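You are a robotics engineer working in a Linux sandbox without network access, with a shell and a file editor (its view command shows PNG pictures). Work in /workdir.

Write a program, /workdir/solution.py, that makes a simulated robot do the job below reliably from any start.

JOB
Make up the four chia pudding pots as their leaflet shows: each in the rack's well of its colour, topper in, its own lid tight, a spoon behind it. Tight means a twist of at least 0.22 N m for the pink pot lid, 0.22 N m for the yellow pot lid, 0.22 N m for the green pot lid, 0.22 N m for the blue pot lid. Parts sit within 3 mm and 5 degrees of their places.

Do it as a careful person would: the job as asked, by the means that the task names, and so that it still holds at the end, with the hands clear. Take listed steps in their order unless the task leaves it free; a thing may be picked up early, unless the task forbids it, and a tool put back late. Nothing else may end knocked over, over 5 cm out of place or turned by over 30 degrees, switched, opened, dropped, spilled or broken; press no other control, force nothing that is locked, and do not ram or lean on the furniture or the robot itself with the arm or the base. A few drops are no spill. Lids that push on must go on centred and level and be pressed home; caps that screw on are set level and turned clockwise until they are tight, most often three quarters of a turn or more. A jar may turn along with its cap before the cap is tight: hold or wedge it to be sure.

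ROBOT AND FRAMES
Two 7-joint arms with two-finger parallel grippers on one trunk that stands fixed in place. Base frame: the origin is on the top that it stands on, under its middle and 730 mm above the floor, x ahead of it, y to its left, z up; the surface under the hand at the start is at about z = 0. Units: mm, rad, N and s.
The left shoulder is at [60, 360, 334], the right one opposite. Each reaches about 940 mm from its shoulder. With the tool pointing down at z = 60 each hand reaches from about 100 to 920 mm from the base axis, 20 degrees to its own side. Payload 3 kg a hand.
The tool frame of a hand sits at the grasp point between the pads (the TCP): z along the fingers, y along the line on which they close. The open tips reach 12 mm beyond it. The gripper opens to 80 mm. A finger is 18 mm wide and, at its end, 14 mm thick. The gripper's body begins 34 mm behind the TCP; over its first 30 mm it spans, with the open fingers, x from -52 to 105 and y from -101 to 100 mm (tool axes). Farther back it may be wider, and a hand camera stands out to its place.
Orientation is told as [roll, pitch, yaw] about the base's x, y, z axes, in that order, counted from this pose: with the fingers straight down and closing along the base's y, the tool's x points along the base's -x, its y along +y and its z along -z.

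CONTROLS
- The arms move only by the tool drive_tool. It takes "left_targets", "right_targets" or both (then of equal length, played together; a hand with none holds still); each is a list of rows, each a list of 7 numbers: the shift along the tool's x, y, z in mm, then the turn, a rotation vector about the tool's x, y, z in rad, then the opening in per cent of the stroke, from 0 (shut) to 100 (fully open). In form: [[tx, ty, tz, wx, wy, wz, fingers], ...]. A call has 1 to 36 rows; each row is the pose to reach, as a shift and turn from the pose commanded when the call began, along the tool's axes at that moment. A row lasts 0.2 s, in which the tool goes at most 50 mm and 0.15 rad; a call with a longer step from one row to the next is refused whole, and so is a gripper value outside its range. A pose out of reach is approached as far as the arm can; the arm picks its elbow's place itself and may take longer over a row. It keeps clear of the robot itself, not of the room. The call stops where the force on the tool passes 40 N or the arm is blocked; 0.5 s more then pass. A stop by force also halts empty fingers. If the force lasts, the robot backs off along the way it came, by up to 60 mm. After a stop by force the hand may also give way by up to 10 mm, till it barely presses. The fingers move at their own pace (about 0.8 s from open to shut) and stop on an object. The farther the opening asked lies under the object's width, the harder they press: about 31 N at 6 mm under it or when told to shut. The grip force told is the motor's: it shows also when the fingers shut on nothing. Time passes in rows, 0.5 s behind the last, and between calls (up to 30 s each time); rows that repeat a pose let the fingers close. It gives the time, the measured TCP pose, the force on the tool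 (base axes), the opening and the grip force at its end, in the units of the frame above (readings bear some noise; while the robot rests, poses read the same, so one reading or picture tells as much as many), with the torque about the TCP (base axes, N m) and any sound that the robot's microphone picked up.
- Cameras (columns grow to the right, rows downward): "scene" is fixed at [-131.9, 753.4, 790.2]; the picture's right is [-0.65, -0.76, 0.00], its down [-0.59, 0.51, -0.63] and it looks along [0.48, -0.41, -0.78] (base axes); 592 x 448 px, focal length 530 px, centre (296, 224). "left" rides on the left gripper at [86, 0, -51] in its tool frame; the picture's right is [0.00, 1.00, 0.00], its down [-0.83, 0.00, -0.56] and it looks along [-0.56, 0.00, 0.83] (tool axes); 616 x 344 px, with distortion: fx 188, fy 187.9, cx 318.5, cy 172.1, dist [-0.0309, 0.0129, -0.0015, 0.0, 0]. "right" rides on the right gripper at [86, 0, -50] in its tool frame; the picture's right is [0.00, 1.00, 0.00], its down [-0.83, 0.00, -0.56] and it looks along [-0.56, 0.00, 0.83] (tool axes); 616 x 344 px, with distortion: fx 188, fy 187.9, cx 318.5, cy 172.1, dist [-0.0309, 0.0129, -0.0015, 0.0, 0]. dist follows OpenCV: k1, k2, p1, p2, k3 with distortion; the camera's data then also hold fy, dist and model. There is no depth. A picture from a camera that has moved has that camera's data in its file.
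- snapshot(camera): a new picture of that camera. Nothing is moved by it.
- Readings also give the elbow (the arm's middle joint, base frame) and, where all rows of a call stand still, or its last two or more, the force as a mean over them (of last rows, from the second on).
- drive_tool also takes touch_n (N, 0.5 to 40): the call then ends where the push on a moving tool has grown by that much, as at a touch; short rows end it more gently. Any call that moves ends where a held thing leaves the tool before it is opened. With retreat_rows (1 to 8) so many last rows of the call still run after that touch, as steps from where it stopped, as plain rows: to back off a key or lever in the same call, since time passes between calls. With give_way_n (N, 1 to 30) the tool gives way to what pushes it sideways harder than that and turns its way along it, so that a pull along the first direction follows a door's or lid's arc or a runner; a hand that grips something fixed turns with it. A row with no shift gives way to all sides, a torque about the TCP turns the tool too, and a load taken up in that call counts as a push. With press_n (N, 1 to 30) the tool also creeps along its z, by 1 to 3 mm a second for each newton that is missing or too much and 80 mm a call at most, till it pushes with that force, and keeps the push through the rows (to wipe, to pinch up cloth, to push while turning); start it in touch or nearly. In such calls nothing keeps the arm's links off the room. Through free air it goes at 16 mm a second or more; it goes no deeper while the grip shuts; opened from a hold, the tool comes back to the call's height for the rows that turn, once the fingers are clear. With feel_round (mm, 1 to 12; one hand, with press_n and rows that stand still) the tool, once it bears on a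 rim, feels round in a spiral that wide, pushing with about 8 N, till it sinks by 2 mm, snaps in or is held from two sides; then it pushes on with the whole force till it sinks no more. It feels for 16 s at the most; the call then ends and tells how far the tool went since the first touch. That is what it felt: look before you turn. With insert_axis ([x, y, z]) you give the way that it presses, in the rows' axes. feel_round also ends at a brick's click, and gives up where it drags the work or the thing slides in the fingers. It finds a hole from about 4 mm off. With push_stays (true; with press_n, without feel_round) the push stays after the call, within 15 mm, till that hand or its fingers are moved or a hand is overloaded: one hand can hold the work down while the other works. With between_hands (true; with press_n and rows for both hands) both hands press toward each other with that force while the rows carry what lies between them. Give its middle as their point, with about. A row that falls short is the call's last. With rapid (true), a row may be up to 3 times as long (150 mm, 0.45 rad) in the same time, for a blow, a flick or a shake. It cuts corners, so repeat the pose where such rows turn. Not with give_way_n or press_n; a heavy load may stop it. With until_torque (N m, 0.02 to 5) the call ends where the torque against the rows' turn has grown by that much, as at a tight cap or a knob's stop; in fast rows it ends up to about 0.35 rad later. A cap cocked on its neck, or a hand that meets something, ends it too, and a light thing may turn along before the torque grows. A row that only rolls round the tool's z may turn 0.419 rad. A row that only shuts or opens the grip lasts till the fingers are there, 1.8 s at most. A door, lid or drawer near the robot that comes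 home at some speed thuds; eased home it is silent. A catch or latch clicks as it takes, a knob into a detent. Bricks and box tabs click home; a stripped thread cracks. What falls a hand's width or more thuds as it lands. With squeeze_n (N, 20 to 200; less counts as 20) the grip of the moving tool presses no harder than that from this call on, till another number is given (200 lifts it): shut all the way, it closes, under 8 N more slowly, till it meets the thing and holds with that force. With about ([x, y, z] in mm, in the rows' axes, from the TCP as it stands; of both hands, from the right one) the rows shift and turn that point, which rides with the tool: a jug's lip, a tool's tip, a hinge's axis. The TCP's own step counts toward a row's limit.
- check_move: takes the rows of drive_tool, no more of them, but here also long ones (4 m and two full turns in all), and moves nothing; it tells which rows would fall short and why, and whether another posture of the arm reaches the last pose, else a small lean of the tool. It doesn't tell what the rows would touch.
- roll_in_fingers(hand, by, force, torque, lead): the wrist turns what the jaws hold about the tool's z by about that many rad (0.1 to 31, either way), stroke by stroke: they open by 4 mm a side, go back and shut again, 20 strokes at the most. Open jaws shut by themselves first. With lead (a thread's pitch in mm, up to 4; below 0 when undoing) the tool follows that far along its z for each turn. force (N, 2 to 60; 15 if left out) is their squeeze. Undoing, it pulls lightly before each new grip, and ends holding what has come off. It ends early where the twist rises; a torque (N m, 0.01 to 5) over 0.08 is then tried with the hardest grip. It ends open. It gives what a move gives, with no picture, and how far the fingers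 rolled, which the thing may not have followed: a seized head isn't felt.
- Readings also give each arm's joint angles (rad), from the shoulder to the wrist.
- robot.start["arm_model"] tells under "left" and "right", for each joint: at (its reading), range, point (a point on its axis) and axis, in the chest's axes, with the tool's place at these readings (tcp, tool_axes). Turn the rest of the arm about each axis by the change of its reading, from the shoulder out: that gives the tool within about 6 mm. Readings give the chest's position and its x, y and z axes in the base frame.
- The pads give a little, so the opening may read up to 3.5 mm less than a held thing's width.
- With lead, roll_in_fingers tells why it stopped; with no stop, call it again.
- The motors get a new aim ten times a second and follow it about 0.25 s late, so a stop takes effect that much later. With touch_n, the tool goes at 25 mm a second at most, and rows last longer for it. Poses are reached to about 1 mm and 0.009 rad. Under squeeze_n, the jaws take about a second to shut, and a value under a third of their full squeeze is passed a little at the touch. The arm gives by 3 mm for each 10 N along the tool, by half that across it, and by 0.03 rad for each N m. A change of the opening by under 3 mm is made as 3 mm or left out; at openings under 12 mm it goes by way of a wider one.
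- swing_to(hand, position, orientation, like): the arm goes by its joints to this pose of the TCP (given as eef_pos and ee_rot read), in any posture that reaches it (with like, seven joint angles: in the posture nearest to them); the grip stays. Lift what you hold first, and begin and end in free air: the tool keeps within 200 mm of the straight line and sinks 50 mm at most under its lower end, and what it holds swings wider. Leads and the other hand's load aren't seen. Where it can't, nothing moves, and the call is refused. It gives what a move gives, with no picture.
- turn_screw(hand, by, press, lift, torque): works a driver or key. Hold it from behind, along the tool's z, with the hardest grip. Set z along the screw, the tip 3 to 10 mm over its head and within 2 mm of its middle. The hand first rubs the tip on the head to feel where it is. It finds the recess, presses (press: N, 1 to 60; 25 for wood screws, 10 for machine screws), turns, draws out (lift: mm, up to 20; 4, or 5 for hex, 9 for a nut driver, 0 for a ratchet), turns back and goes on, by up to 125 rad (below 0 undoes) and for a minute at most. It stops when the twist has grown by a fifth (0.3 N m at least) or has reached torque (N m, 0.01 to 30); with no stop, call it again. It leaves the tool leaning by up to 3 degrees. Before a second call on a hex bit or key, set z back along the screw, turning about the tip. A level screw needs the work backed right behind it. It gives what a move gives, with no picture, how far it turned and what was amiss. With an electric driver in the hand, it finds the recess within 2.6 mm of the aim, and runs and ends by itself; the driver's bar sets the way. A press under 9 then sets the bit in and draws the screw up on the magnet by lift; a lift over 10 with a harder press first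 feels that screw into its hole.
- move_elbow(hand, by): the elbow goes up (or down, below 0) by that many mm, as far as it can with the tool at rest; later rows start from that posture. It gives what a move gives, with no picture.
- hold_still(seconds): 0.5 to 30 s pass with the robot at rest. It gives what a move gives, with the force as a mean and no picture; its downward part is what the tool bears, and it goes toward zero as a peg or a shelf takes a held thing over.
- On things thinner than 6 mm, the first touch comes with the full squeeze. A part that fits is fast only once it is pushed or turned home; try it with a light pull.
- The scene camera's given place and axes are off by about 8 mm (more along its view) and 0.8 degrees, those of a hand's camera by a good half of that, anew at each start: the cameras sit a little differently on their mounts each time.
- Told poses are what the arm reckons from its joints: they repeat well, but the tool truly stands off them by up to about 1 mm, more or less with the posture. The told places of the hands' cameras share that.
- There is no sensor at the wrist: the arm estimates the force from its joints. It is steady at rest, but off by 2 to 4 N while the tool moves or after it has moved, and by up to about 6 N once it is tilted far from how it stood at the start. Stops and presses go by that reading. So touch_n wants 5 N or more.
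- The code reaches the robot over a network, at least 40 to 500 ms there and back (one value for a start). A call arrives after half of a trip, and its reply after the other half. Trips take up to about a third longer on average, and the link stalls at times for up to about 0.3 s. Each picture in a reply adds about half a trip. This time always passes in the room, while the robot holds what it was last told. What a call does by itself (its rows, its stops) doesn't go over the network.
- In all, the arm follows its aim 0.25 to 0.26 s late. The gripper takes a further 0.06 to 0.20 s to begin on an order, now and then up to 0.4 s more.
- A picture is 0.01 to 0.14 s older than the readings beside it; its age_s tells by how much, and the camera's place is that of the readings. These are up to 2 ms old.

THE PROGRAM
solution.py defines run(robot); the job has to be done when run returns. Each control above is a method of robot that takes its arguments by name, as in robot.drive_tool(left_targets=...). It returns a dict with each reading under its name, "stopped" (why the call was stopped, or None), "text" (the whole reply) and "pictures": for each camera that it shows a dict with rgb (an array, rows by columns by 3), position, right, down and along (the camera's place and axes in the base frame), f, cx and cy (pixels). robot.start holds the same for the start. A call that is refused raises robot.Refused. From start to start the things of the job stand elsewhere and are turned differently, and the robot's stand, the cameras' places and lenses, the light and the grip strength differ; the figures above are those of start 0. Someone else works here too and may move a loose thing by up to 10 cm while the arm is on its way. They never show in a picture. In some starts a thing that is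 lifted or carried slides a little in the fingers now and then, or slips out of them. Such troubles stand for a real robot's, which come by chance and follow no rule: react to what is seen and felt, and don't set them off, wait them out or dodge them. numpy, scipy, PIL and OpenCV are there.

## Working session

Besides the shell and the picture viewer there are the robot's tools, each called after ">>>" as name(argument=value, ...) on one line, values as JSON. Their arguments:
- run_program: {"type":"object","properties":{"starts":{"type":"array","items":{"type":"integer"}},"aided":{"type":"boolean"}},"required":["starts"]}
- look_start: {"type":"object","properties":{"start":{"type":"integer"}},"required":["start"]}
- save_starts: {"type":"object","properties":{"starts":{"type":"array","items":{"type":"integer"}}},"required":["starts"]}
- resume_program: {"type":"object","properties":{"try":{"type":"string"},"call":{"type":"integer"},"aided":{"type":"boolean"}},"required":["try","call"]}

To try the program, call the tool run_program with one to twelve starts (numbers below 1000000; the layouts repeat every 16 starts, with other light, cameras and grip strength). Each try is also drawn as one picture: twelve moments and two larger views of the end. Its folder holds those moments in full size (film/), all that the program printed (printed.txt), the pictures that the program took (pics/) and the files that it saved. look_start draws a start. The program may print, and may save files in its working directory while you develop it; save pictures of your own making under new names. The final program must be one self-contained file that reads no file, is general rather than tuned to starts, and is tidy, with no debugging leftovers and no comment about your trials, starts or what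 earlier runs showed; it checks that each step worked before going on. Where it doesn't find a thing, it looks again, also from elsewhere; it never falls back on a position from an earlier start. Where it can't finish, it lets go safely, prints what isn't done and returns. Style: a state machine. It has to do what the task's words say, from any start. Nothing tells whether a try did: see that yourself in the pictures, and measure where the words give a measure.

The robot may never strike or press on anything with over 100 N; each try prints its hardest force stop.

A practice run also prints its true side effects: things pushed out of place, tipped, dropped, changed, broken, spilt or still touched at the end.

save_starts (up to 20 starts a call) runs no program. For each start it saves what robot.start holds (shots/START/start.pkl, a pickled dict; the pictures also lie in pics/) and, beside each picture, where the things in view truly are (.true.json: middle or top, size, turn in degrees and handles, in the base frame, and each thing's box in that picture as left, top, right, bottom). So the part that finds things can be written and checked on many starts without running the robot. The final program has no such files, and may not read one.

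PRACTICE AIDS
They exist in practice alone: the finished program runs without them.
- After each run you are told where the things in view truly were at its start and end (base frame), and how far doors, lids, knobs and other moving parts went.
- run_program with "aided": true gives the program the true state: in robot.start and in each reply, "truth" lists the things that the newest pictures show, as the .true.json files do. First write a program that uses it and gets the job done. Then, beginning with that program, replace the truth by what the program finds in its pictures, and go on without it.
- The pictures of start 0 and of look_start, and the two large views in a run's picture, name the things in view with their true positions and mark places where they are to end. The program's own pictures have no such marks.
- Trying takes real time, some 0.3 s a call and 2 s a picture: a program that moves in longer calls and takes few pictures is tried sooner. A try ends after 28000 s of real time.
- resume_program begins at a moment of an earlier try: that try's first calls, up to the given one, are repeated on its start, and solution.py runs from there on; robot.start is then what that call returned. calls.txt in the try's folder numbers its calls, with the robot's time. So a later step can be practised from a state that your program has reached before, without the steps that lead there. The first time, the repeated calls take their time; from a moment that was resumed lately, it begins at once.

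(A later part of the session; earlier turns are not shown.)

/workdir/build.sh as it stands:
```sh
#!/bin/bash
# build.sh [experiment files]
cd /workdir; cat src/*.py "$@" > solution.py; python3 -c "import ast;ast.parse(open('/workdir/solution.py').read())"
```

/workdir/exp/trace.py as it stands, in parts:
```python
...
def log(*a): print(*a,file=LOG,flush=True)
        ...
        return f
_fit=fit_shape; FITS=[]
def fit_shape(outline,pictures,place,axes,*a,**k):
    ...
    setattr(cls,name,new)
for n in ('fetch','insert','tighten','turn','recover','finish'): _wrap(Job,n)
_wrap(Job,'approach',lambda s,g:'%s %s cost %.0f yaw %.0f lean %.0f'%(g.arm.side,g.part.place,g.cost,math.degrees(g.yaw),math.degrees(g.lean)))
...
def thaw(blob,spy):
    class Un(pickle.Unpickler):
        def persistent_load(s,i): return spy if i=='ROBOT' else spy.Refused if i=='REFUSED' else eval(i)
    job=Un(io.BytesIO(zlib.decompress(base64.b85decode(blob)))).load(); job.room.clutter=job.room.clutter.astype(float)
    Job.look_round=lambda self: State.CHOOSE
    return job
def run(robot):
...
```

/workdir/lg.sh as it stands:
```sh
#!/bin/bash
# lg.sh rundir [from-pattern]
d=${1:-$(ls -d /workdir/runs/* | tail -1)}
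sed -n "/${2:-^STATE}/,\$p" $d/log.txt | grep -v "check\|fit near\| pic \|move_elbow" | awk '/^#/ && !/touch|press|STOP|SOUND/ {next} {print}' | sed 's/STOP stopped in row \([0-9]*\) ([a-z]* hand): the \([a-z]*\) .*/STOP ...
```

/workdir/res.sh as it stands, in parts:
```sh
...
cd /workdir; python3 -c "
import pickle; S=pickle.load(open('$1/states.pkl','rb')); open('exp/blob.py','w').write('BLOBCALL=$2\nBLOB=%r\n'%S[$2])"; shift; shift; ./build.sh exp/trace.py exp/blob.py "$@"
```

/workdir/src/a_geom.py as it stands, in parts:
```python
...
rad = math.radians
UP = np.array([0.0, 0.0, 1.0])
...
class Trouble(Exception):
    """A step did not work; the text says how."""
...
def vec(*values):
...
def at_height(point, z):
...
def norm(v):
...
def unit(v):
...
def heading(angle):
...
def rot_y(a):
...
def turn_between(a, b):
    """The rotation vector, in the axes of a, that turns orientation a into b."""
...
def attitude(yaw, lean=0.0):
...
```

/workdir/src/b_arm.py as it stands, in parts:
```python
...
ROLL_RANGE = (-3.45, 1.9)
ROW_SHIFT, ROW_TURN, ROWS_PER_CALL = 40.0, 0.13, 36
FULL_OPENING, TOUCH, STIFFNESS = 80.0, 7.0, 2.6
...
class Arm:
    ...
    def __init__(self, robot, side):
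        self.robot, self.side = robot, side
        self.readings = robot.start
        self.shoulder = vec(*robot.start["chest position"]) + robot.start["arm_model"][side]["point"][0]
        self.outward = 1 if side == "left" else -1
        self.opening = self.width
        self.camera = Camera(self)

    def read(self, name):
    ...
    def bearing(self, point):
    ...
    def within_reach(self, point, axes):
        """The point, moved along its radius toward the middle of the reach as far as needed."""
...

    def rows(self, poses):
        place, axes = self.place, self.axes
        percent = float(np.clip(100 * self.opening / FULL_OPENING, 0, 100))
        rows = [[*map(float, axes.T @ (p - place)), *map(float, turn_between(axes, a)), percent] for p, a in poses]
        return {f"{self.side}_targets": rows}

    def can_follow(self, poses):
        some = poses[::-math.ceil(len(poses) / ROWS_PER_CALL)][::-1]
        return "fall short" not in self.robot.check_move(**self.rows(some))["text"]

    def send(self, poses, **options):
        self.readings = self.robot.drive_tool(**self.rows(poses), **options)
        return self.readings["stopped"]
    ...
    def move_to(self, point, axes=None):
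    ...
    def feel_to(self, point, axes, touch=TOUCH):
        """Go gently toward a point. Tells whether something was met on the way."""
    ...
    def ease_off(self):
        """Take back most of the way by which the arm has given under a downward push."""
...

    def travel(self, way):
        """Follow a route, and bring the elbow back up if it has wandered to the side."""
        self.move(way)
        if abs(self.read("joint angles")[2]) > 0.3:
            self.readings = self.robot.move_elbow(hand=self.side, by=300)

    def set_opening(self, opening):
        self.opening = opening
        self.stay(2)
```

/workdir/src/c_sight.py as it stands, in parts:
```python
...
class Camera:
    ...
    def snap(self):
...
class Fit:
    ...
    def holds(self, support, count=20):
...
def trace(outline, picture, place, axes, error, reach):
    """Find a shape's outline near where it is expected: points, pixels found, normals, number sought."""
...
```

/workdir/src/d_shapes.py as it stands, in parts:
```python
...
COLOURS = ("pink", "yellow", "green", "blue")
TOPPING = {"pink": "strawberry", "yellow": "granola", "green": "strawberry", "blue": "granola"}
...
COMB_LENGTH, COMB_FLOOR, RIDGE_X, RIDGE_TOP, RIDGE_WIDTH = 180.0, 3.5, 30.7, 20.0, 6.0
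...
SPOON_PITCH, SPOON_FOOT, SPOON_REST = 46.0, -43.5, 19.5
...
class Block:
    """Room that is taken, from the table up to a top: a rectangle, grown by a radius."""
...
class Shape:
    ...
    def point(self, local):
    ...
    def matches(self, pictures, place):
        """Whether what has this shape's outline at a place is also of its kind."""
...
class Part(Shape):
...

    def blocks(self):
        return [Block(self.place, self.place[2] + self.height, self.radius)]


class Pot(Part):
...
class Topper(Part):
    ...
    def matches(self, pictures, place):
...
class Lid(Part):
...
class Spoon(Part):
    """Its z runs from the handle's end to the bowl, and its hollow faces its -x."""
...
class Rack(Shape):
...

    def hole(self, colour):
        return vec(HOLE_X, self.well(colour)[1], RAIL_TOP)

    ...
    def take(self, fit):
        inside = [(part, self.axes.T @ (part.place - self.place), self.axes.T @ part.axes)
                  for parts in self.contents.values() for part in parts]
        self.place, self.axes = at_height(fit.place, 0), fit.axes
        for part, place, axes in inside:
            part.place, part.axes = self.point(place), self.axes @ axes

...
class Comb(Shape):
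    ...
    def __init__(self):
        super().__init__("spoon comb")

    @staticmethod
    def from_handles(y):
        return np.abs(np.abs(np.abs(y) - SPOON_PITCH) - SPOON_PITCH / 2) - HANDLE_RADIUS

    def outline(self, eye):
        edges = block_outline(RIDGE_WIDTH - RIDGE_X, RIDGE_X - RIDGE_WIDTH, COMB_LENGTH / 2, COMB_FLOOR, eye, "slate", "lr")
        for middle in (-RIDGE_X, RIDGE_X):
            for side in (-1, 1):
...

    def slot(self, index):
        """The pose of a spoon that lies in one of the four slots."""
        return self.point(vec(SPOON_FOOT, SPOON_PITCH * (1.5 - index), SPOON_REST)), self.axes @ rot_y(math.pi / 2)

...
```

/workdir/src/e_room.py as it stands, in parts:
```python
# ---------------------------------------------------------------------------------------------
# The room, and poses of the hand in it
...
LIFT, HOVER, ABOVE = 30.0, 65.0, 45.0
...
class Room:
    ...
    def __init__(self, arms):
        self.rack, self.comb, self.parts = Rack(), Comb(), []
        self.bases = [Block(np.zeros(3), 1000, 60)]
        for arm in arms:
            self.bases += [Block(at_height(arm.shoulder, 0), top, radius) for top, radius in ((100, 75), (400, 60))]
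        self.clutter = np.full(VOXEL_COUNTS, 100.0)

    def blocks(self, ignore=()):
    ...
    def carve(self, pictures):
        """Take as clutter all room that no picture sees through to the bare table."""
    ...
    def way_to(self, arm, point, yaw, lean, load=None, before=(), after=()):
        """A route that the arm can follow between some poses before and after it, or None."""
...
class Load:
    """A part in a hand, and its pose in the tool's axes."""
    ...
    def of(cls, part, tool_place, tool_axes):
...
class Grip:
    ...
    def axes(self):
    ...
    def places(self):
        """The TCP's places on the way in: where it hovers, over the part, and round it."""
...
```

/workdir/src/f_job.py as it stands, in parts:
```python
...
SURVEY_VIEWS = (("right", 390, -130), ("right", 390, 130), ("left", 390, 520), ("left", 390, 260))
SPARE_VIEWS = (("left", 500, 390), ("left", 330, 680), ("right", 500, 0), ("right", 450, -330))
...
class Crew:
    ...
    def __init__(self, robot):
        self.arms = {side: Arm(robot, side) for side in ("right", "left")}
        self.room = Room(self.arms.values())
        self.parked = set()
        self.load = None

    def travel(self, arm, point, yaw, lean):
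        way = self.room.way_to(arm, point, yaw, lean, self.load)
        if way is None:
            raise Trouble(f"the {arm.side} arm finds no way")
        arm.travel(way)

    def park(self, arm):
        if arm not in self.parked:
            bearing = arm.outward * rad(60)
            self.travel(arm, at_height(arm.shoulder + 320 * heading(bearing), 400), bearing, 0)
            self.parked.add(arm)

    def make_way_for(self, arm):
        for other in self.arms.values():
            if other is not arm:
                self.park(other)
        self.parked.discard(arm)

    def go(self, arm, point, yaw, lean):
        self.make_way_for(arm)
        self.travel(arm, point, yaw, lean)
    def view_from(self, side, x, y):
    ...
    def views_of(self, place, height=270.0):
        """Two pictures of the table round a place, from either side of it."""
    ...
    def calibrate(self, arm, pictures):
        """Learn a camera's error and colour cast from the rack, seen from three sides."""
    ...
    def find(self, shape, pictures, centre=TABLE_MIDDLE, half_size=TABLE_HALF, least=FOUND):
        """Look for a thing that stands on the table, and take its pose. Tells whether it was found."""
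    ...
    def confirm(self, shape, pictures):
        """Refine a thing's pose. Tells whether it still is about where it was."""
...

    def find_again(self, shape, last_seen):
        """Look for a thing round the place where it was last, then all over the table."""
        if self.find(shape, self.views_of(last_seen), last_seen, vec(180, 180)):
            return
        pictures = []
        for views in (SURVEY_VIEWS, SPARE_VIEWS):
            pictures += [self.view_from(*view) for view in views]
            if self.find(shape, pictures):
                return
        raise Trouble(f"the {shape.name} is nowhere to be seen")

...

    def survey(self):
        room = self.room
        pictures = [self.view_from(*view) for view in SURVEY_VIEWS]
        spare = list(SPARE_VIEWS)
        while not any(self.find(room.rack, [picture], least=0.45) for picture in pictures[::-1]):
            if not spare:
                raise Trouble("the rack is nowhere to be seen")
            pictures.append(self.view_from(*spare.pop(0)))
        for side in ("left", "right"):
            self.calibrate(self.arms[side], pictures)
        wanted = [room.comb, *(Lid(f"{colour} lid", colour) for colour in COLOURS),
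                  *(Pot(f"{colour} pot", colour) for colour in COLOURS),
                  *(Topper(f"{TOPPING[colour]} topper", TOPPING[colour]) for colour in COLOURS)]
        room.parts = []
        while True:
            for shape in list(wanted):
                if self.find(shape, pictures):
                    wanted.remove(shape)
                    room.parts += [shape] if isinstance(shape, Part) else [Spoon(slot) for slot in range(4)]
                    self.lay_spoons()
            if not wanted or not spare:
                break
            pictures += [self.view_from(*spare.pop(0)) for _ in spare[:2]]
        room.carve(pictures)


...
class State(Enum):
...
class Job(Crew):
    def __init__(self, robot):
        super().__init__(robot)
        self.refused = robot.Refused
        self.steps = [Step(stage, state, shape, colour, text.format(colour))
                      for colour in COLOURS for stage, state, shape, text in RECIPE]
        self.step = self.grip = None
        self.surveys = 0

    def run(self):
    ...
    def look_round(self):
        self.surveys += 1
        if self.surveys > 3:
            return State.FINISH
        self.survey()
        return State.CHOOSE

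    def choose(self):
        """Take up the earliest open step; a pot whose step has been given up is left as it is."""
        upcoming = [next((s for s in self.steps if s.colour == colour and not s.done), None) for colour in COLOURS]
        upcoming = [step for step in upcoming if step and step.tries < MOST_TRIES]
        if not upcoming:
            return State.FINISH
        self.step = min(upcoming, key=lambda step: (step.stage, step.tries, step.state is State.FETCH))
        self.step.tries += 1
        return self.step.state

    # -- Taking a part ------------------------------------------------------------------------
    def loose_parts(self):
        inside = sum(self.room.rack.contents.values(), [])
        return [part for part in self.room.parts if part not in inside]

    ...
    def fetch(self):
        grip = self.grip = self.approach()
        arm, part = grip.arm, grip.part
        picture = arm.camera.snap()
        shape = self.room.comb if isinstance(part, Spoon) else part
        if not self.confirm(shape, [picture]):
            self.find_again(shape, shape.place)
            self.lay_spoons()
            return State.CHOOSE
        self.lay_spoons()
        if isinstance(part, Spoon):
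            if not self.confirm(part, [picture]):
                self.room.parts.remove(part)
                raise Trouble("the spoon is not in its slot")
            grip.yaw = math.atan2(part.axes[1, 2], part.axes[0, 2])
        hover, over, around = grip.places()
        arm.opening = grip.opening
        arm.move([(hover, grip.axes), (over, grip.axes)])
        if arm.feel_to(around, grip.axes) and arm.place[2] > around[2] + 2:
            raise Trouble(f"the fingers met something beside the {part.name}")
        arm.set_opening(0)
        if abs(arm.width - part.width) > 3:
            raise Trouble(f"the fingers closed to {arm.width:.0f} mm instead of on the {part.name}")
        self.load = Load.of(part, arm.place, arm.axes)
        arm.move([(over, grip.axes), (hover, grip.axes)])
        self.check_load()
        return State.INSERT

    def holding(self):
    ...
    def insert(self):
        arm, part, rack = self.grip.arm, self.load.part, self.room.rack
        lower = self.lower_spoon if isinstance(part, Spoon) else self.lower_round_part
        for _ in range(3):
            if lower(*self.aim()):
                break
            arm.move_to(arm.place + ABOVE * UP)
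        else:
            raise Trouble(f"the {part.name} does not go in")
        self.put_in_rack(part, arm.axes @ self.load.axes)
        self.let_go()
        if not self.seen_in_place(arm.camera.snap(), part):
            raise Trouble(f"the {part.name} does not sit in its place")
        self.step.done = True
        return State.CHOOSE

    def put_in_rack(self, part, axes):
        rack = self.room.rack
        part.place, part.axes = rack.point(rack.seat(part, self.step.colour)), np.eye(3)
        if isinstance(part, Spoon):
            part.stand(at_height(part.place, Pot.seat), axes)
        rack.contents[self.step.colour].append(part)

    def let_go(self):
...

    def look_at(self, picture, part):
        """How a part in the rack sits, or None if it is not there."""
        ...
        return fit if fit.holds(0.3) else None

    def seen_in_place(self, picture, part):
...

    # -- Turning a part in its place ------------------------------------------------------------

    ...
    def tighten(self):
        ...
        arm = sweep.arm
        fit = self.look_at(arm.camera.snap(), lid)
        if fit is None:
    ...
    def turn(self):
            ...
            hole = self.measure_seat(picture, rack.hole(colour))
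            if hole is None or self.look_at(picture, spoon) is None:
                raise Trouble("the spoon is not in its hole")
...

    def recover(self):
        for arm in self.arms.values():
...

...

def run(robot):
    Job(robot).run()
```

>>> resume_program(try="runs/021_start1001", call=161)

```text
start 1001: the program ran to its end; ended at 502 s after 34 calls; force stops 0; side effects: none; picture: runs/030_start1001/film.png
truly, at the start (base frame, mm): white pot rack middle [323.0, 350.0, 20.0], turned -90.0 degrees; pink pudding pot middle [393.0, 56.0, 39.0], turned -93.0 degrees; strawberry topper middle [95.0, 103.0, 13.0], turned -115.0 degrees; bamboo spoon middle [467.0, 411.0, 20.0], turned 90.0 degrees; yellow pudding pot middle [473.0, 572.0, 39.0], turned -122.0 degrees; granola topper middle [161.0, 510.0, 13.0], turned -113.0 degrees; bamboo spoon middle [467.0, 365.0, 20.0], turned 90.0 degrees; green pudding pot middle [327.0, 662.0, 39.0], turned -92.0 degrees; strawberry topper middle [321.0, 572.0, 13.0], turned -73.0 degrees; bamboo spoon middle [467.0, 319.0, 20.0], turned 90.0 degrees; blue pudding pot middle [492.0, 148.0, 39.0], turned -75.0 degrees; granola topper middle [332.0, 136.0, 13.0], turned -86.0 degrees; bamboo spoon middle [467.0, 273.0, 20.0], turned 90.0 degrees; pink pot lid middle [176.0, 628.0, 14.0], turned 97.0 degrees; yellow pot lid middle [184.0, 216.0, 14.0], turned -72.0 degrees; green pot lid middle [555.0, 43.0, 14.0], turned -69.0 degrees
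truly, at the end (base frame, mm): white pot rack middle [322.0, 352.0, 20.0], turned -90.0 degrees; pink pudding pot middle [307.0, 481.0, 45.0], turned 25.0 degrees; strawberry topper middle [308.0, 309.0, 84.0], turned -135.0 degrees; bamboo spoon middle [467.0, 411.0, 20.0], turned 90.0 degrees; yellow pudding pot middle [306.0, 395.0, 45.0], turned -162.0 degrees; granola topper middle [306.0, 222.0, 84.0], turned 147.0 degrees; bamboo spoon middle [467.0, 365.0, 20.0], turned 90.0 degrees; green pudding pot middle [308.0, 309.0, 45.0], turned 178.0 degrees; strawberry topper middle [306.0, 481.0, 84.0], turned -85.0 degrees; bamboo spoon middle [467.0, 319.0, 20.0], turned 90.0 degrees; blue pudding pot middle [307.0, 222.0, 45.0], turned -56.0 degrees; granola topper middle [306.0, 395.0, 84.0], turned 14.0 degrees; bamboo spoon middle [467.0, 273.0, 20.0], turned 90.0 degrees; pink pot lid middle [307.0, 481.0, 91.0], turned 67.0 degrees; yellow pot lid middle [126.0, 197.0, 14.0], turned -69.0 degrees; green pot lid middle [555.0, 43.0, 14.0], turned -69.0 degrees
yellow lid on: the fingers closed to 0 mm instead of on the yellow lid
Not done: spoon behind the pink pot; spoon facing the pink pot; yellow lid on; yellow lid tight; spoon behind the yellow pot; spoon facing the yellow pot; green lid on; green lid tight; spoon behind the green pot; spoon facing the green pot; blue lid on; blue lid tight; spoon behind the blue pot; spoon facing the blue pot
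```

```bash
cd /workdir && ./lg.sh | head -150
```

```text
STATE 161
== fetch yellow lid on
   approach right [183.6 216.    0. ] cost 8 yaw 10 lean 8
   fit yellow lid [184.6 216.4   0. ] d [1.  0.4 0. ] tilt 0.0 sup 0.81 n 120
#187 r8 t483 [184.1 216.6  19.3] [10.   8.4] F [-2.3 -0.8  0. ] Mz 0.03 w80.0 touch_n=7.0
== recover yellow lid on
RECOVER holding False
== finish yellow lid on
```

```bash
cd /workdir && python3 - <<'EOF'
p='src/f_job.py'; s=open(p).read()
old=s[s.index("    def find_again(self"):s.index("# ------",s.index("    def survey(self"))]
new='''    def find_rack(self, pictures, spare):
        rack = self.room.rack
        while not any(self.find(rack, [picture], least=0.4) for picture in pictures[::-1]):
            if not spare:
                raise Trouble("the rack is nowhere to be seen")
            pictures.append(self.view_from(*spare.pop(0)))
        for side in ("left", "right"):
            if not self.arms[side].camera.error.any():
                self.calibrate(self.arms[side], pictures)
        self.confirm(rack, pictures)

    def survey(self):
        """Find the rack and all that is not in it yet, from further places if need be."""
        room, spare = self.room, list(SPARE_VIEWS)
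        pictures = [self.view_from(*view) for view in SURVEY_VIEWS]
        self.find_rack(pictures, spare)
        room.parts = room.rack.inside()
        wanted = [room.comb] + [part for part in room.kit if part not in room.parts]
        while True:
            for shape in list(wanted):
                if self.find(shape, pictures):
                    wanted.remove(shape)
                    room.parts += [shape] if isinstance(shape, Part) else shape.spoons
            if not wanted or not spare:
                break
            pictures += [self.view_from(*spare.pop(0)) for _ in spare[:2]]
        room.carve(pictures)


'''
s=s.replace(old,new)
s=s.replace('''        self.load = None

    def travel''','''        self.worker = self.load = None

    def travel''').replace("        self.parked.discard(arm)\n\n    def go","        self.parked.discard(arm)\n        self.worker = arm\n\n    def go")
s=s.replace('''        inside = sum(self.room.rack.contents.values(), [])
        return [part for part in self.room.parts if part not in inside]''','''        return [part for part in self.room.parts if part not in self.room.rack.inside()]''')
old=s[s.index("        shape = self.room.comb if isinstance(part, Spoon) else part"):s.index("        hover, over, around = grip.places()")]
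new='''        if not self.confirm(self.room.comb if isinstance(part, Spoon) else part, [picture]):
            raise Trouble(f"the {part.name} is not where it was")
        if isinstance(part, Spoon):
            if not self.confirm(part, [picture]):
                self.room.comb.spoons.remove(part)
                raise Trouble("the spoon is not in its slot")
            grip.yaw = math.atan2(part.axes[1, 2], part.axes[0, 2])
'''
s=s.replace(old,new)
s=s.replace('''        rack.contents[self.step.colour].append(part)
''','''            if part in self.room.comb.spoons:
                self.room.comb.spoons.remove(part)
        rack.contents[self.step.colour].append(part)
''')
old=s[s.index("    def look_at(self"):s.index("    # -- Turning a part")]
new='''    def look_at(self, pictures, part):
        """How a part in the rack sits, or None if it is not there."""
        spread = vec(2, 2, 4, 0.03, 0.03, 0)
        fit = fit_shape(part.outline, pictures, part.place, part.axes, spread, (8, 5, 3, 2))
        return fit if fit.holds(0.3) and part.matches(pictures, fit.place) else None

    def seen_in_place(self, pictures, part):
        fit = self.look_at(pictures, part)
        return fit is not None and norm(fit.place - part.place) < 6 and fit.tilt < rad(6)

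'''
s=s.replace(old,new).replace("seen_in_place(arm.camera.snap(),","seen_in_place([arm.camera.snap()],").replace("look_at(arm.camera.snap(),","look_at([arm.camera.snap()],").replace("look_at(picture, spoon)","look_at([picture], spoon)")
old=s[s.index("    def recover(self"):s.index("def run(robot)")]
new='''    def put_back(self):
        """Take the load back to where it came from."""
        grip, load = self.grip, self.load
        hover, over, around = grip.places()
        lean = grip.lean if isinstance(load.part, Spoon) else load.lean
        self.travel(grip.arm, hover, grip.yaw, lean)
        grip.arm.move_to(over)
        grip.arm.feel_to(around - 5 * UP, attitude(grip.yaw, lean))
        self.let_go()

    def free_hand(self):
        arm = self.worker
        arm.ease_off()
        if self.holding():
            self.put_back()
        else:
            self.load = None
            arm.set_opening(min(arm.width + 12, FULL_OPENING) if arm.opening == 0 else arm.opening)
            arm.move_to(arm.within_reach(arm.place + ABOVE * UP, arm.axes))

    def check_seat(self):
        """See whether the step's part is in its place after all, or no longer is."""
        step, rack = self.step, self.room.rack
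        inside = rack.contents[step.colour]
        placing = next(s for s in self.steps if (s.colour, s.shape, s.state) == (step.colour, step.shape, State.FETCH))
        if inside and isinstance(inside[-1], step.shape):
            part = inside[-1]
        elif self.carried is not None:
            part = self.carried
            self.put_in_rack(part, self.worker.axes)
        else:
            return
        placing.done = self.seen_in_place(self.views_of(part.place), part)
        if not placing.done:
            inside.remove(part)

    def recover(self):
        self.free_hand()
        self.check_seat()
        return State.SURVEY

    def finish(self):
        left = [step.text for step in self.steps if not step.done]
        print("Not done: " + "; ".join(left) if left else "All four pots are made up.")
        for arm in self.arms.values():
            self.park(arm)
        return State.END


'''
s=s.replace(old,new)
s=s.replace('''        self.load = Load.of(part, arm.place, arm.axes)
''','''        self.load, self.carried = Load.of(part, arm.place, arm.axes), part
''').replace("        self.step.tries += 1\n","        self.step.tries += 1\n        self.carried = None\n").replace("self.step = self.grip = None","self.step = self.grip = self.carried = None")
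s=s.replace('''        self.surveys += 1
        if self.surveys > 3:''','''        self.surveys += 1
        if self.surveys > 12:''')
open(p,'w').write(s)

p='src/d_shapes.py'; s=open(p).read()
s=s.replace('''    def hole(self, colour):''','''    def inside(self):
        return sum(self.contents.values(), [])

    def hole(self, colour):''').replace('''        inside = [(part, self.axes.T @ (part.place - self.place), self.axes.T @ part.axes)
                  for parts in self.contents.values() for part in parts]''','''        inside = [(part, self.axes.T @ (part.place - self.place), self.axes.T @ part.axes) for part in self.inside()]''')
s=s.replace('''        super().__init__("spoon comb")
''','''        super().__init__("spoon comb")
        self.spoons = [Spoon(slot) for slot in range(4)]

    def take(self, fit):
        super().take(fit)
        for spoon in self.spoons:
            spoon.place = self.point(vec(SPOON_FOOT, SPOON_PITCH * (1.5 - spoon.slot), SPOON_REST))
            spoon.axes = self.axes @ rot_y(math.pi / 2)
''')
old=s[s.index("    def slot(self, index)"):s.index("    def blocks(self):\n        return [Block(self.point(vec(side * RIDGE_X")]
s=s.replace(old,'')
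open(p,'w').write(s)
p='src/e_room.py'; s=open(p).read()
s=s.replace('''        self.bases = [''','''        self.kit = [*(Lid(f"{colour} lid", colour) for colour in COLOURS),
                    *(Pot(f"{colour} pot", colour) for colour in COLOURS),
                    *(Topper(f"{TOPPING[colour]} topper", TOPPING[colour]) for colour in COLOURS)]
        self.bases = [''')
open(p,'w').write(s)
p='exp/trace.py'; s=open(p).read()
s=s.replace("    Job.look_round=lambda self: State.CHOOSE\n","    lr=Job.look_round\n    def once(self): Job.look_round=lr; return State.CHOOSE\n    Job.look_round=once\n")
s=s.replace("for n in ('fetch',","for n in ('look_round','fetch',")
s=s.replace("_fit=fit_shape;","_pr=print\ndef print(*a,**k):\n    _pr(*a,**k)\n    if 'file' not in k: log('!!',*a)\n_fit=fit_shape;")
open(p,'w').write(s)
EOF
./build.sh exp/trace.py
```

```text
(no output)
```

>>> run_program(starts=[1001,1002])

```text
start 1001: the program ran to its end; ended at 155 s after 85 calls; force stops 0; side effects: none; picture: runs/031_start1001/film.png
truly, at the start (base frame, mm): white pot rack middle [323.0, 350.0, 20.0], turned -90.0 degrees; pink pudding pot middle [393.0, 56.0, 39.0], turned -93.0 degrees; strawberry topper middle [95.0, 103.0, 13.0], turned -115.0 degrees; bamboo spoon middle [467.0, 411.0, 20.0], turned 90.0 degrees; yellow pudding pot middle [473.0, 572.0, 39.0], turned -122.0 degrees; granola topper middle [161.0, 510.0, 13.0], turned -113.0 degrees; bamboo spoon middle [467.0, 365.0, 20.0], turned 90.0 degrees; green pudding pot middle [327.0, 662.0, 39.0], turned -92.0 degrees; strawberry topper middle [321.0, 572.0, 13.0], turned -73.0 degrees; bamboo spoon middle [467.0, 319.0, 20.0], turned 90.0 degrees; blue pudding pot middle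 [492.0, 148.0, 39.0], turned -75.0 degrees; granola topper middle [332.0, 136.0, 13.0], turned -86.0 degrees; bamboo spoon middle [467.0, 273.0, 20.0], turned 90.0 degrees; pink pot lid middle [176.0, 628.0, 14.0], turned 97.0 degrees; yellow pot lid middle [184.0, 216.0, 14.0], turned -72.0 degrees; green pot lid middle [555.0, 43.0, 14.0], turned -69.0 degrees
truly, at the end (base frame, mm): white pot rack middle [323.0, 350.0, 20.0], turned -90.0 degrees; pink pudding pot middle [393.0, 56.0, 39.0], turned -93.0 degrees; strawberry topper middle [95.0, 103.0, 13.0], turned -115.0 degrees; bamboo spoon middle [467.0, 411.0, 20.0], turned 90.0 degrees; yellow pudding pot middle [473.0, 572.0, 39.0], turned -122.0 degrees; granola topper middle [161.0, 510.0, 13.0], turned -113.0 degrees; bamboo spoon middle [467.0, 365.0, 20.0], turned 90.0 degrees; green pudding pot middle [327.0, 662.0, 39.0], turned -92.0 degrees; strawberry topper middle [321.0, 572.0, 13.0], turned -73.0 degrees; bamboo spoon middle [467.0, 319.0, 20.0], turned 90.0 degrees; blue pudding pot middle [492.0, 148.0, 39.0], turned -75.0 degrees; granola topper middle [332.0, 136.0, 13.0], turned -86.0 degrees; bamboo spoon middle [467.0, 273.0, 20.0], turned 90.0 degrees; pink pot lid middle [176.0, 628.0, 14.0], turned 97.0 degrees; yellow pot lid middle [184.0, 216.0, 14.0], turned -72.0 degrees; green pot lid middle [555.0, 43.0, 14.0], turned -69.0 degrees
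pink pot in its well: the right arm finds no way
pink pot in its well: the right arm finds no way
pink pot in its well: the right arm finds no way
pink pot in its well: the right arm finds no way
pink pot in its well: the right arm finds no way
pink pot in its well: the right arm finds no way
pink pot in its well: the right arm finds no way
pink pot in its well: the right arm finds no way
pink pot in its well: the right arm finds no way
pink pot in its well: the right arm finds no way
pink pot in its well: the right arm finds no way
pink pot in its well: the right arm finds no way
Not done: pink pot in its well; topper in the pink pot; pink lid on; pink lid tight; spoon behind the pink pot; spoon facing the pink pot; yellow pot in its well; topper in the yellow pot; yellow lid on; yellow lid tight; spoon behind the yellow pot; spoon facing the yellow pot; green pot in its well; topper in the green pot; green lid on; green lid tight; spoon behind the green pot; spoon facing the green pot; blue pot in its well; topper in the blue pot; blue lid on; blue lid tight; spoon behind the blue pot; spoon facing the blue pot
pink pot in its well: the right arm finds no way

start 1002: the program ran to its end; ended at 113 s after 81 calls; force stops 0; side effects: none; picture: runs/031_start1002/film.png
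truly, at the start (base frame, mm): white pot rack middle [323.0, 350.0, 20.0], turned -90.0 degrees; pink pudding pot middle [345.0, 40.0, 39.0], turned -95.0 degrees; bamboo spoon middle [468.0, 425.0, 20.0], turned 86.0 degrees; yellow pudding pot middle [500.0, 567.0, 39.0], turned -99.0 degrees; granola topper middle [174.0, 485.0, 13.0], turned -77.0 degrees; bamboo spoon middle [466.0, 379.0, 20.0], turned 86.0 degrees; green pudding pot middle [365.0, 651.0, 39.0], turned -70.0 degrees; strawberry topper middle [232.0, 578.0, 13.0], turned -88.0 degrees; bamboo spoon middle [463.0, 333.0, 20.0], turned 86.0 degrees; blue pudding pot middle [462.0, 134.0, 39.0], turned -60.0 degrees; granola topper middle [362.0, 118.0, 13.0], turned -88.0 degrees; bamboo spoon middle [460.0, 287.0, 20.0], turned 86.0 degrees; pink pot lid middle [118.0, 635.0, 14.0], turned -112.0 degrees; green pot lid middle [554.0, 29.0, 14.0], turned -93.0 degrees; blue pot lid middle [469.0, 659.0, 14.0], turned 104.0 degrees; silver pole middle [413.0, -60.0, 80.0], turned -90.0 degrees
truly, at the end (base frame, mm): white pot rack middle [323.0, 350.0, 20.0], turned -90.0 degrees; pink pudding pot middle [345.0, 40.0, 39.0], turned -95.0 degrees; strawberry topper middle [141.0, 47.0, 13.0], turned 139.0 degrees; bamboo spoon middle [468.0, 425.0, 20.0], turned 86.0 degrees; yellow pudding pot middle [500.0, 567.0, 39.0], turned -99.0 degrees; granola topper middle [174.0, 485.0, 13.0], turned -77.0 degrees; bamboo spoon middle [466.0, 379.0, 20.0], turned 86.0 degrees; green pudding pot middle [365.0, 651.0, 39.0], turned -70.0 degrees; strawberry topper middle [232.0, 578.0, 13.0], turned -88.0 degrees; bamboo spoon middle [463.0, 333.0, 20.0], turned 86.0 degrees; blue pudding pot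 middle [462.0, 134.0, 39.0], turned -60.0 degrees; granola topper middle [362.0, 118.0, 13.0], turned -88.0 degrees; bamboo spoon middle [460.0, 287.0, 20.0], turned 86.0 degrees; pink pot lid middle [118.0, 635.0, 14.0], turned -112.0 degrees; yellow pot lid middle [127.0, 205.0, 14.0], turned -118.0 degrees; green pot lid middle [554.0, 29.0, 14.0], turned -93.0 degrees
Looking round: the right arm finds no way
Looking round: the right arm finds no way
Looking round: the right arm finds no way
Looking round: the right arm finds no way
Looking round: the right arm finds no way
Looking round: the right arm finds no way
Looking round: the right arm finds no way
Looking round: the right arm finds no way
Looking round: the right arm finds no way
Looking round: the right arm finds no way
Looking round: the right arm finds no way
Looking round: the right arm finds no way
Not done: pink pot in its well; topper in the pink pot; pink lid on; pink lid tight; spoon behind the pink pot; spoon facing the pink pot; yellow pot in its well; topper in the yellow pot; yellow lid on; yellow lid tight; spoon behind the yellow pot; spoon facing the yellow pot; green pot in its well; topper in the green pot; green lid on; green lid tight; spoon behind the green pot; spoon facing the green pot; blue pot in its well; topper in the blue pot; blue lid on; blue lid tight; spoon behind the blue pot; spoon facing the blue pot
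Looking round: the right arm finds no way
```

```bash
cd /workdir && grep -v "  fit" runs/031_start1002/log.txt | head -32 | cut -c1-290; grep -v "  fit" runs/031_start1001/log.txt | sed -n '/^STATE/,$p' | head -14 | cut -c1-290
```

```text
== look_round 
#2 l13 t3 [220.1 637.1 399.8] [60.  0.] F [-0.4 -2.4 -0.5] Mz 0.20 w79.9
#4 r11 t6 [ 389.8 -130.1  339.8] [-0.1 34.2] F [-0.4  2.  -0.5] Mz -0.07 w79.9
#5 pic 0
#7 r11 t9 [389.3 130.2 339.6] [ 0.2 33.8] F [-0.8  1.  -0.3] Mz -0.09 w79.9
#8 pic 1
#10 r36 t18 [ 255.7 -630.9  396.6] [-57.1   1.6] F [ 0.3  1.1 -0.4] Mz -0.10 w79.9
#11 r3 t19 [ 219.9 -637.   400.6] [-60.    0.3] F [-0.2  1.2  0.1] Mz -0.20 w79.9
#12 move_elbow t21 [-0.778, -0.784, -0.209, 2.574, -0.15, 1.349, 0.152] [-70.0, -256.0, 615.1] None
#14 l13 t24 [390.5 519.6 340.3] [ 0.  33.8] F [ 0.4 -0.3  0.5] Mz -0.12 w79.9
#15 pic 2
#17 l11 t27 [390.  260.7 339.4] [ 0.  34.1] F [0.6 0.7 0.2] Mz -0.11 w79.9
#18 pic 3
#20 l23 t37 [336.2 220.  180.6] [-141.7   10.1] F [ 0.  -0.3  0.1] Mz 0.25 w79.9
#21 pic 4
#23 l23 t42 [336.  341.5 179. ] [-29.2  19.8] F [ 0.1 -0.2 -0.5] Mz 0.05 w79.9
#24 pic 5
#26 l17 t46 [335.9 340.8 179.9] [61.2 20.1] F [ 0.6 -1.3  1.5] Mz 0.18 w79.9
#27 pic 6
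#29 l15 t51 [220.3 637.2 399.8] [60.1  0.2] F [-0.6 -1.9  0.8] Mz 0.15 w79.9
#31 r36 t60 [486.5 173.8 205.7] [-5.3  8.7] F [-0.1  1.6 -0.4] Mz 0.02 w79.9
#32 r12 t63 [342.8 320.9 180.9] [2.3 9.8] F [ 1.3  1.2 -0.1] Mz -0.02 w79.9
#33 move_elbow t64 [0.822, 0.867, 0.485, 1.232, -0.225, 1.19, 1.216] [228.1, -123.0, 483.0] None
#34 pic 7
#36 r17 t69 [343.  299.6 179.4] [91.7  9.9] F [ 0.7  0.7 -0.7] Mz -0.14 w79.9
#37 move_elbow t70 [1.044, 0.808, 0.206, 1.236, -0.22, 1.279, -0.321] [188.0, -105.9, 494.1] None
#38 pic 8
#40 r17 t75 [343.4 359.9 180.3] [-176.6   10.3] F [0.7 0.9 0.2] Mz -0.33 w79.9
#41 move_elbow t76 [0.834, 0.969, 0.653, 1.15, -0.759, 1.178, -1.656] [223.1, -106.0, 459.1] None
#42 pic 9
#43 check right hand would fall short: row 21, 22, 23, 24, 25, 26 (row 21: joint 2, 7 at its end (1 is at the shoulder); short by 20.0 mm and 2.112 rad; another posture of the arm reaches the last pose)
#44 check right hand would fall short: row 20, 21, 22, 23, 24, 25, 26, 27, 28 (row 20: joint 2, 7 at its end (1 is at the shoulder); short by 17.0 mm and 2.182 rad; another posture of the arm reaches the last pose)
STATE 44
== fetch pink pot in its well
#45 check right hand would fall short: row 20, 21, 22, 23, 24, 25 (row 20: joint 2, 7 at its end (1 is at the shoulder); short by 20.0 mm and 2.094 rad; another posture of the arm reaches the last pose)
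#46 check right hand would fall short: row 20, 21, 22, 23, 24, 25, 26, 27, 28 (row 20: joint 2, 7 at its end (1 is at the shoulder); short by 17.0 mm and 2.164 rad; another posture of the arm reaches the last pose)
#47 check right hand would fall short: row 23, 24, 25, 26, 27, 28, 29, 30, 31, 32, 33 (row 23: joint 2, 7 at its end (1 is at the shoulder); short by 16.0 mm and 2.147 rad; another posture of the arm reaches the last pose)
!! pink pot in its well: the right arm finds no way
== recover pink pot in its well
#48 r2 t127 [341.5 339.3 180. ] [-177.     9.9] F [-1.1  1.2 -0.7] Mz 0.04 w80.0
#49 r3 t128 [341.1 340.2 225.2] [-177.     9.9] F [-2.7  0.  -1.5] Mz 0.10 w80.0
== look_round pink pot in its well
#50 check right hand would fall short: row 21 (row 21: joint 2, 7 at its end (1 is at the shoulder); short by 3.0 mm and 1.152 rad; another posture of the arm reaches the last pose)
#51 check right hand would fall short: row 26, 27, 28 (row 26: joint 2, 7 at its end (1 is at the shoulder); short by 4.0 mm and 1.292 rad; another posture of the arm reaches the last pose)
#52 check right hand would fall short: row 28, 29, 30, 31, 32 (row 28: joint 2, 7 at its end (1 is at the shoulder); short by 5.0 mm and 1.379 rad; another posture of the arm reaches the last pose)
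!! pink pot in its well: the right arm finds no way
```

```bash
cd /workdir && python3 - <<'EOF'
p='src/b_arm.py'; s=open(p).read()
old=s[s.index("    def rows(self"):s.index("    def can_follow(self")]
new='''    def rows(self, poses):
        """Poses as rows, whose turns run on smoothly beyond half a turn."""
        place, axes = self.pose
        percent = float(np.clip(100 * self.opening / FULL_OPENING, 0, 100))
        rows, last = [], np.zeros(3)
        for point, turned in poses:
            turn = turn_between(axes, turned)
            last = min((turn + k * math.tau * unit(turn) for k in (0, -1, 1)), key=lambda w: norm(w - last))
            rows.append([*map(float, axes.T @ (point - place)), *map(float, last), percent])
        return {f"{self.side}_targets": rows}

'''
s=s.replace(old,new)
s=s.replace('''    def set_opening(self''','''    def swing_home(self, point, yaw):
        """Go by the joints to a high place, the fingers down and the elbow up."""
        self.move_to(self.within_reach(at_height(self.place, max(self.place[2], 300)), self.axes))
        like = [-self.outward * self.bearing(point), -0.8, 0.0, 2.6, 0.0, 1.35, 0.0]
        self.readings = self.robot.swing_to(hand=self.side, position=point.tolist(), orientation=[0.0, 0.0, yaw], like=like)

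    def set_opening(self''')
open(p,'w').write(s)
p='src/f_job.py'; s=open(p).read()
old=s[s.index("    def travel(self"):s.index("    def make_way_for(self")]
new='''    def travel(self, arm, point, yaw, lean):
        way = self.room.way_to(arm, point, yaw, lean, self.load)
        if way is None and self.load is None:
            arm.swing_home()
            way = self.room.way_to(arm, point, yaw, lean)
        if way is None:
            raise Trouble(f"the {arm.side} arm finds no way")
        arm.travel(way)

    def park(self, arm):
        if arm not in self.parked:
            self.travel(arm, arm.home, arm.bearing(arm.home), 0)
            self.parked.add(arm)

'''
s=s.replace(old,new)
open(p,'w').write(s)
p='src/b_arm.py'; s=open(p).read()
s=s.replace("def swing_home(self, point, yaw):","def swing_home(self):").replace('"""Go by the joints to a high place, the fingers down and the elbow up."""','"""Rise and go by the joints to the parking place, into a posture with the elbow up."""')
s=s.replace('''        like = [-self.outward * self.bearing(point), -0.8, 0.0, 2.6, 0.0, 1.35, 0.0]
        self.readings = self.robot.swing_to(hand=self.side, position=point.tolist(), orientation=[0.0, 0.0, yaw], like=like)
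''','''        self.readings = self.robot.swing_to(hand=self.side, position=self.home.tolist(), like=HOME_JOINTS,
                                            orientation=[0.0, 0.0, self.bearing(self.home)])
''')
s=s.replace("        self.opening = self.width\n","        self.home = at_height(self.shoulder + 320 * heading(self.outward * HOME_BEARING), 400)\n        self.opening = self.width\n")
s=s.replace("ROW_SHIFT, ROW_TURN","HOME_BEARING, HOME_JOINTS = rad(60), [-1.05, -0.8, 0.0, 2.6, 0.0, 1.35, 0.0]\nROW_SHIFT, ROW_TURN",1)
open(p,'w').write(s)
EOF
./build.sh exp/trace.py
```

```text
(no output)
```

>>> run_program(starts=[1001,1002])

```text
start 1001: the program ran to its end; ended at 681 s after 298 calls; force stops 0; side effects: none; picture: runs/032_start1001/film.png
truly, at the start (base frame, mm): white pot rack middle [323.0, 350.0, 20.0], turned -90.0 degrees; pink pudding pot middle [393.0, 56.0, 39.0], turned -93.0 degrees; strawberry topper middle [95.0, 103.0, 13.0], turned -115.0 degrees; bamboo spoon middle [467.0, 411.0, 20.0], turned 90.0 degrees; yellow pudding pot middle [473.0, 572.0, 39.0], turned -122.0 degrees; granola topper middle [161.0, 510.0, 13.0], turned -113.0 degrees; bamboo spoon middle [467.0, 365.0, 20.0], turned 90.0 degrees; green pudding pot middle [327.0, 662.0, 39.0], turned -92.0 degrees; strawberry topper middle [321.0, 572.0, 13.0], turned -73.0 degrees; bamboo spoon middle [467.0, 319.0, 20.0], turned 90.0 degrees; blue pudding pot middle [492.0, 148.0, 39.0], turned -75.0 degrees; granola topper middle [332.0, 136.0, 13.0], turned -86.0 degrees; bamboo spoon middle [467.0, 273.0, 20.0], turned 90.0 degrees; pink pot lid middle [176.0, 628.0, 14.0], turned 97.0 degrees; yellow pot lid middle [184.0, 216.0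, 14.0], turned -72.0 degrees; green pot lid middle [555.0, 43.0, 14.0], turned -69.0 degrees
truly, at the end (base frame, mm): white pot rack middle [322.0, 353.0, 20.0], turned -89.0 degrees; pink pudding pot middle [306.0, 482.0, 45.0], turned -9.0 degrees; strawberry topper middle [307.0, 310.0, 84.0], turned -133.0 degrees; bamboo spoon middle [467.0, 411.0, 20.0], turned 90.0 degrees; yellow pudding pot middle [307.0, 396.0, 45.0], turned -121.0 degrees; granola topper middle [307.0, 223.0, 84.0], turned 147.0 degrees; bamboo spoon middle [467.0, 365.0, 20.0], turned 90.0 degrees; green pudding pot middle [307.0, 310.0, 45.0], turned -177.0 degrees; strawberry topper middle [306.0, 482.0, 84.0], turned -118.0 degrees; bamboo spoon middle [467.0, 319.0, 20.0], turned 90.0 degrees; blue pudding pot middle [308.0, 223.0, 45.0], turned -55.0 degrees; granola topper middle [307.0, 396.0, 84.0], turned 15.0 degrees; bamboo spoon middle [467.0, 273.0, 20.0], turned 90.0 degrees; pink pot lid middle [306.0, 482.0, 86.0], turned -46.0 degrees; yellow pot lid middle [307.0, 396.0, 91.0], turned 158.0 degrees; green pot lid middle [555.0, 43.0, 14.0], turned -69.0 degrees
yellow lid on: the right arm cannot go on
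yellow lid on: the right arm cannot go on
Not done: spoon behind the pink pot; spoon facing the pink pot; yellow lid on; yellow lid tight; spoon behind the yellow pot; spoon facing the yellow pot; green lid on; green lid tight; spoon behind the green pot; spoon facing the green pot; blue lid on; blue lid tight; spoon behind the blue pot; spoon facing the blue pot
yellow lid on: the right arm cannot go on

start 1002: the program ran to its end; ended at 694 s after 445 calls; force stops 0; side effects: phone stand leaflet was pushed out of place; picture: runs/032_start1002/film.png
truly, at the start (base frame, mm): white pot rack middle [323.0, 350.0, 20.0], turned -90.0 degrees; pink pudding pot middle [345.0, 40.0, 39.0], turned -95.0 degrees; bamboo spoon middle [468.0, 425.0, 20.0], turned 86.0 degrees; yellow pudding pot middle [500.0, 567.0, 39.0], turned -99.0 degrees; granola topper middle [174.0, 485.0, 13.0], turned -77.0 degrees; bamboo spoon middle [466.0, 379.0, 20.0], turned 86.0 degrees; green pudding pot middle [365.0, 651.0, 39.0], turned -70.0 degrees; strawberry topper middle [232.0, 578.0, 13.0], turned -88.0 degrees; bamboo spoon middle [463.0, 333.0, 20.0], turned 86.0 degrees; blue pudding pot middle [462.0, 134.0, 39.0], turned -60.0 degrees; granola topper middle [362.0, 118.0, 13.0], turned -88.0 degrees; bamboo spoon middle [460.0, 287.0, 20.0], turned 86.0 degrees; pink pot lid middle [118.0, 635.0, 14.0], turned -112.0 degrees; green pot lid middle [554.0, 29.0, 14.0], turned -93.0 degrees; blue pot lid middle [469.0, 659.0, 14.0], turned 104.0 degrees; silver pole middle [413.0, -60.0, 80.0], turned -90.0 degrees
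truly, at the end (base frame, mm): white pot rack middle [323.0, 351.0, 20.0], turned -90.0 degrees; pink pudding pot middle [309.0, 480.0, 45.0], turned 3.0 degrees; strawberry topper middle [307.0, 308.0, 84.0], turned 140.0 degrees; bamboo spoon middle [468.0, 425.0, 20.0], turned 86.0 degrees; yellow pudding pot middle [308.0, 394.0, 45.0], turned 122.0 degrees; granola topper middle [309.0, 394.0, 84.0], turned -175.0 degrees; bamboo spoon middle [466.0, 379.0, 20.0], turned 86.0 degrees; green pudding pot middle [307.0, 308.0, 45.0], turned -151.0 degrees; strawberry topper middle [309.0, 481.0, 84.0], turned -119.0 degrees; bamboo spoon middle [463.0, 333.0, 20.0], turned 86.0 degrees; blue pudding pot middle [307.0, 222.0, 45.0], turned -41.0 degrees; granola topper middle [307.0, 221.0, 84.0], turned -76.0 degrees; bamboo spoon middle [460.0, 287.0, 20.0], turned 86.0 degrees; pink pot lid middle [309.0, 480.0, 90.0], turned 54.0 degrees; yellow pot lid middle [308.0, 394.0, 90.0], turned 144.0 degrees; blue pot lid middle [469.0, 659.0, 14.0], turned 104.0 degrees
topper in the yellow pot: the hand cannot bring the granola topper to its place
pink lid tight: the pink lid has not come down tight
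yellow lid tight: the right arm cannot go on
yellow lid tight: the right arm cannot go on
Not done: pink lid tight; spoon behind the pink pot; spoon facing the pink pot; yellow lid tight; spoon behind the yellow pot; spoon facing the yellow pot; green lid on; green lid tight; spoon behind the green pot; spoon facing the green pot; blue lid on; blue lid tight; spoon behind the blue pot; spoon facing the blue pot
yellow lid tight: the right arm cannot go on
```

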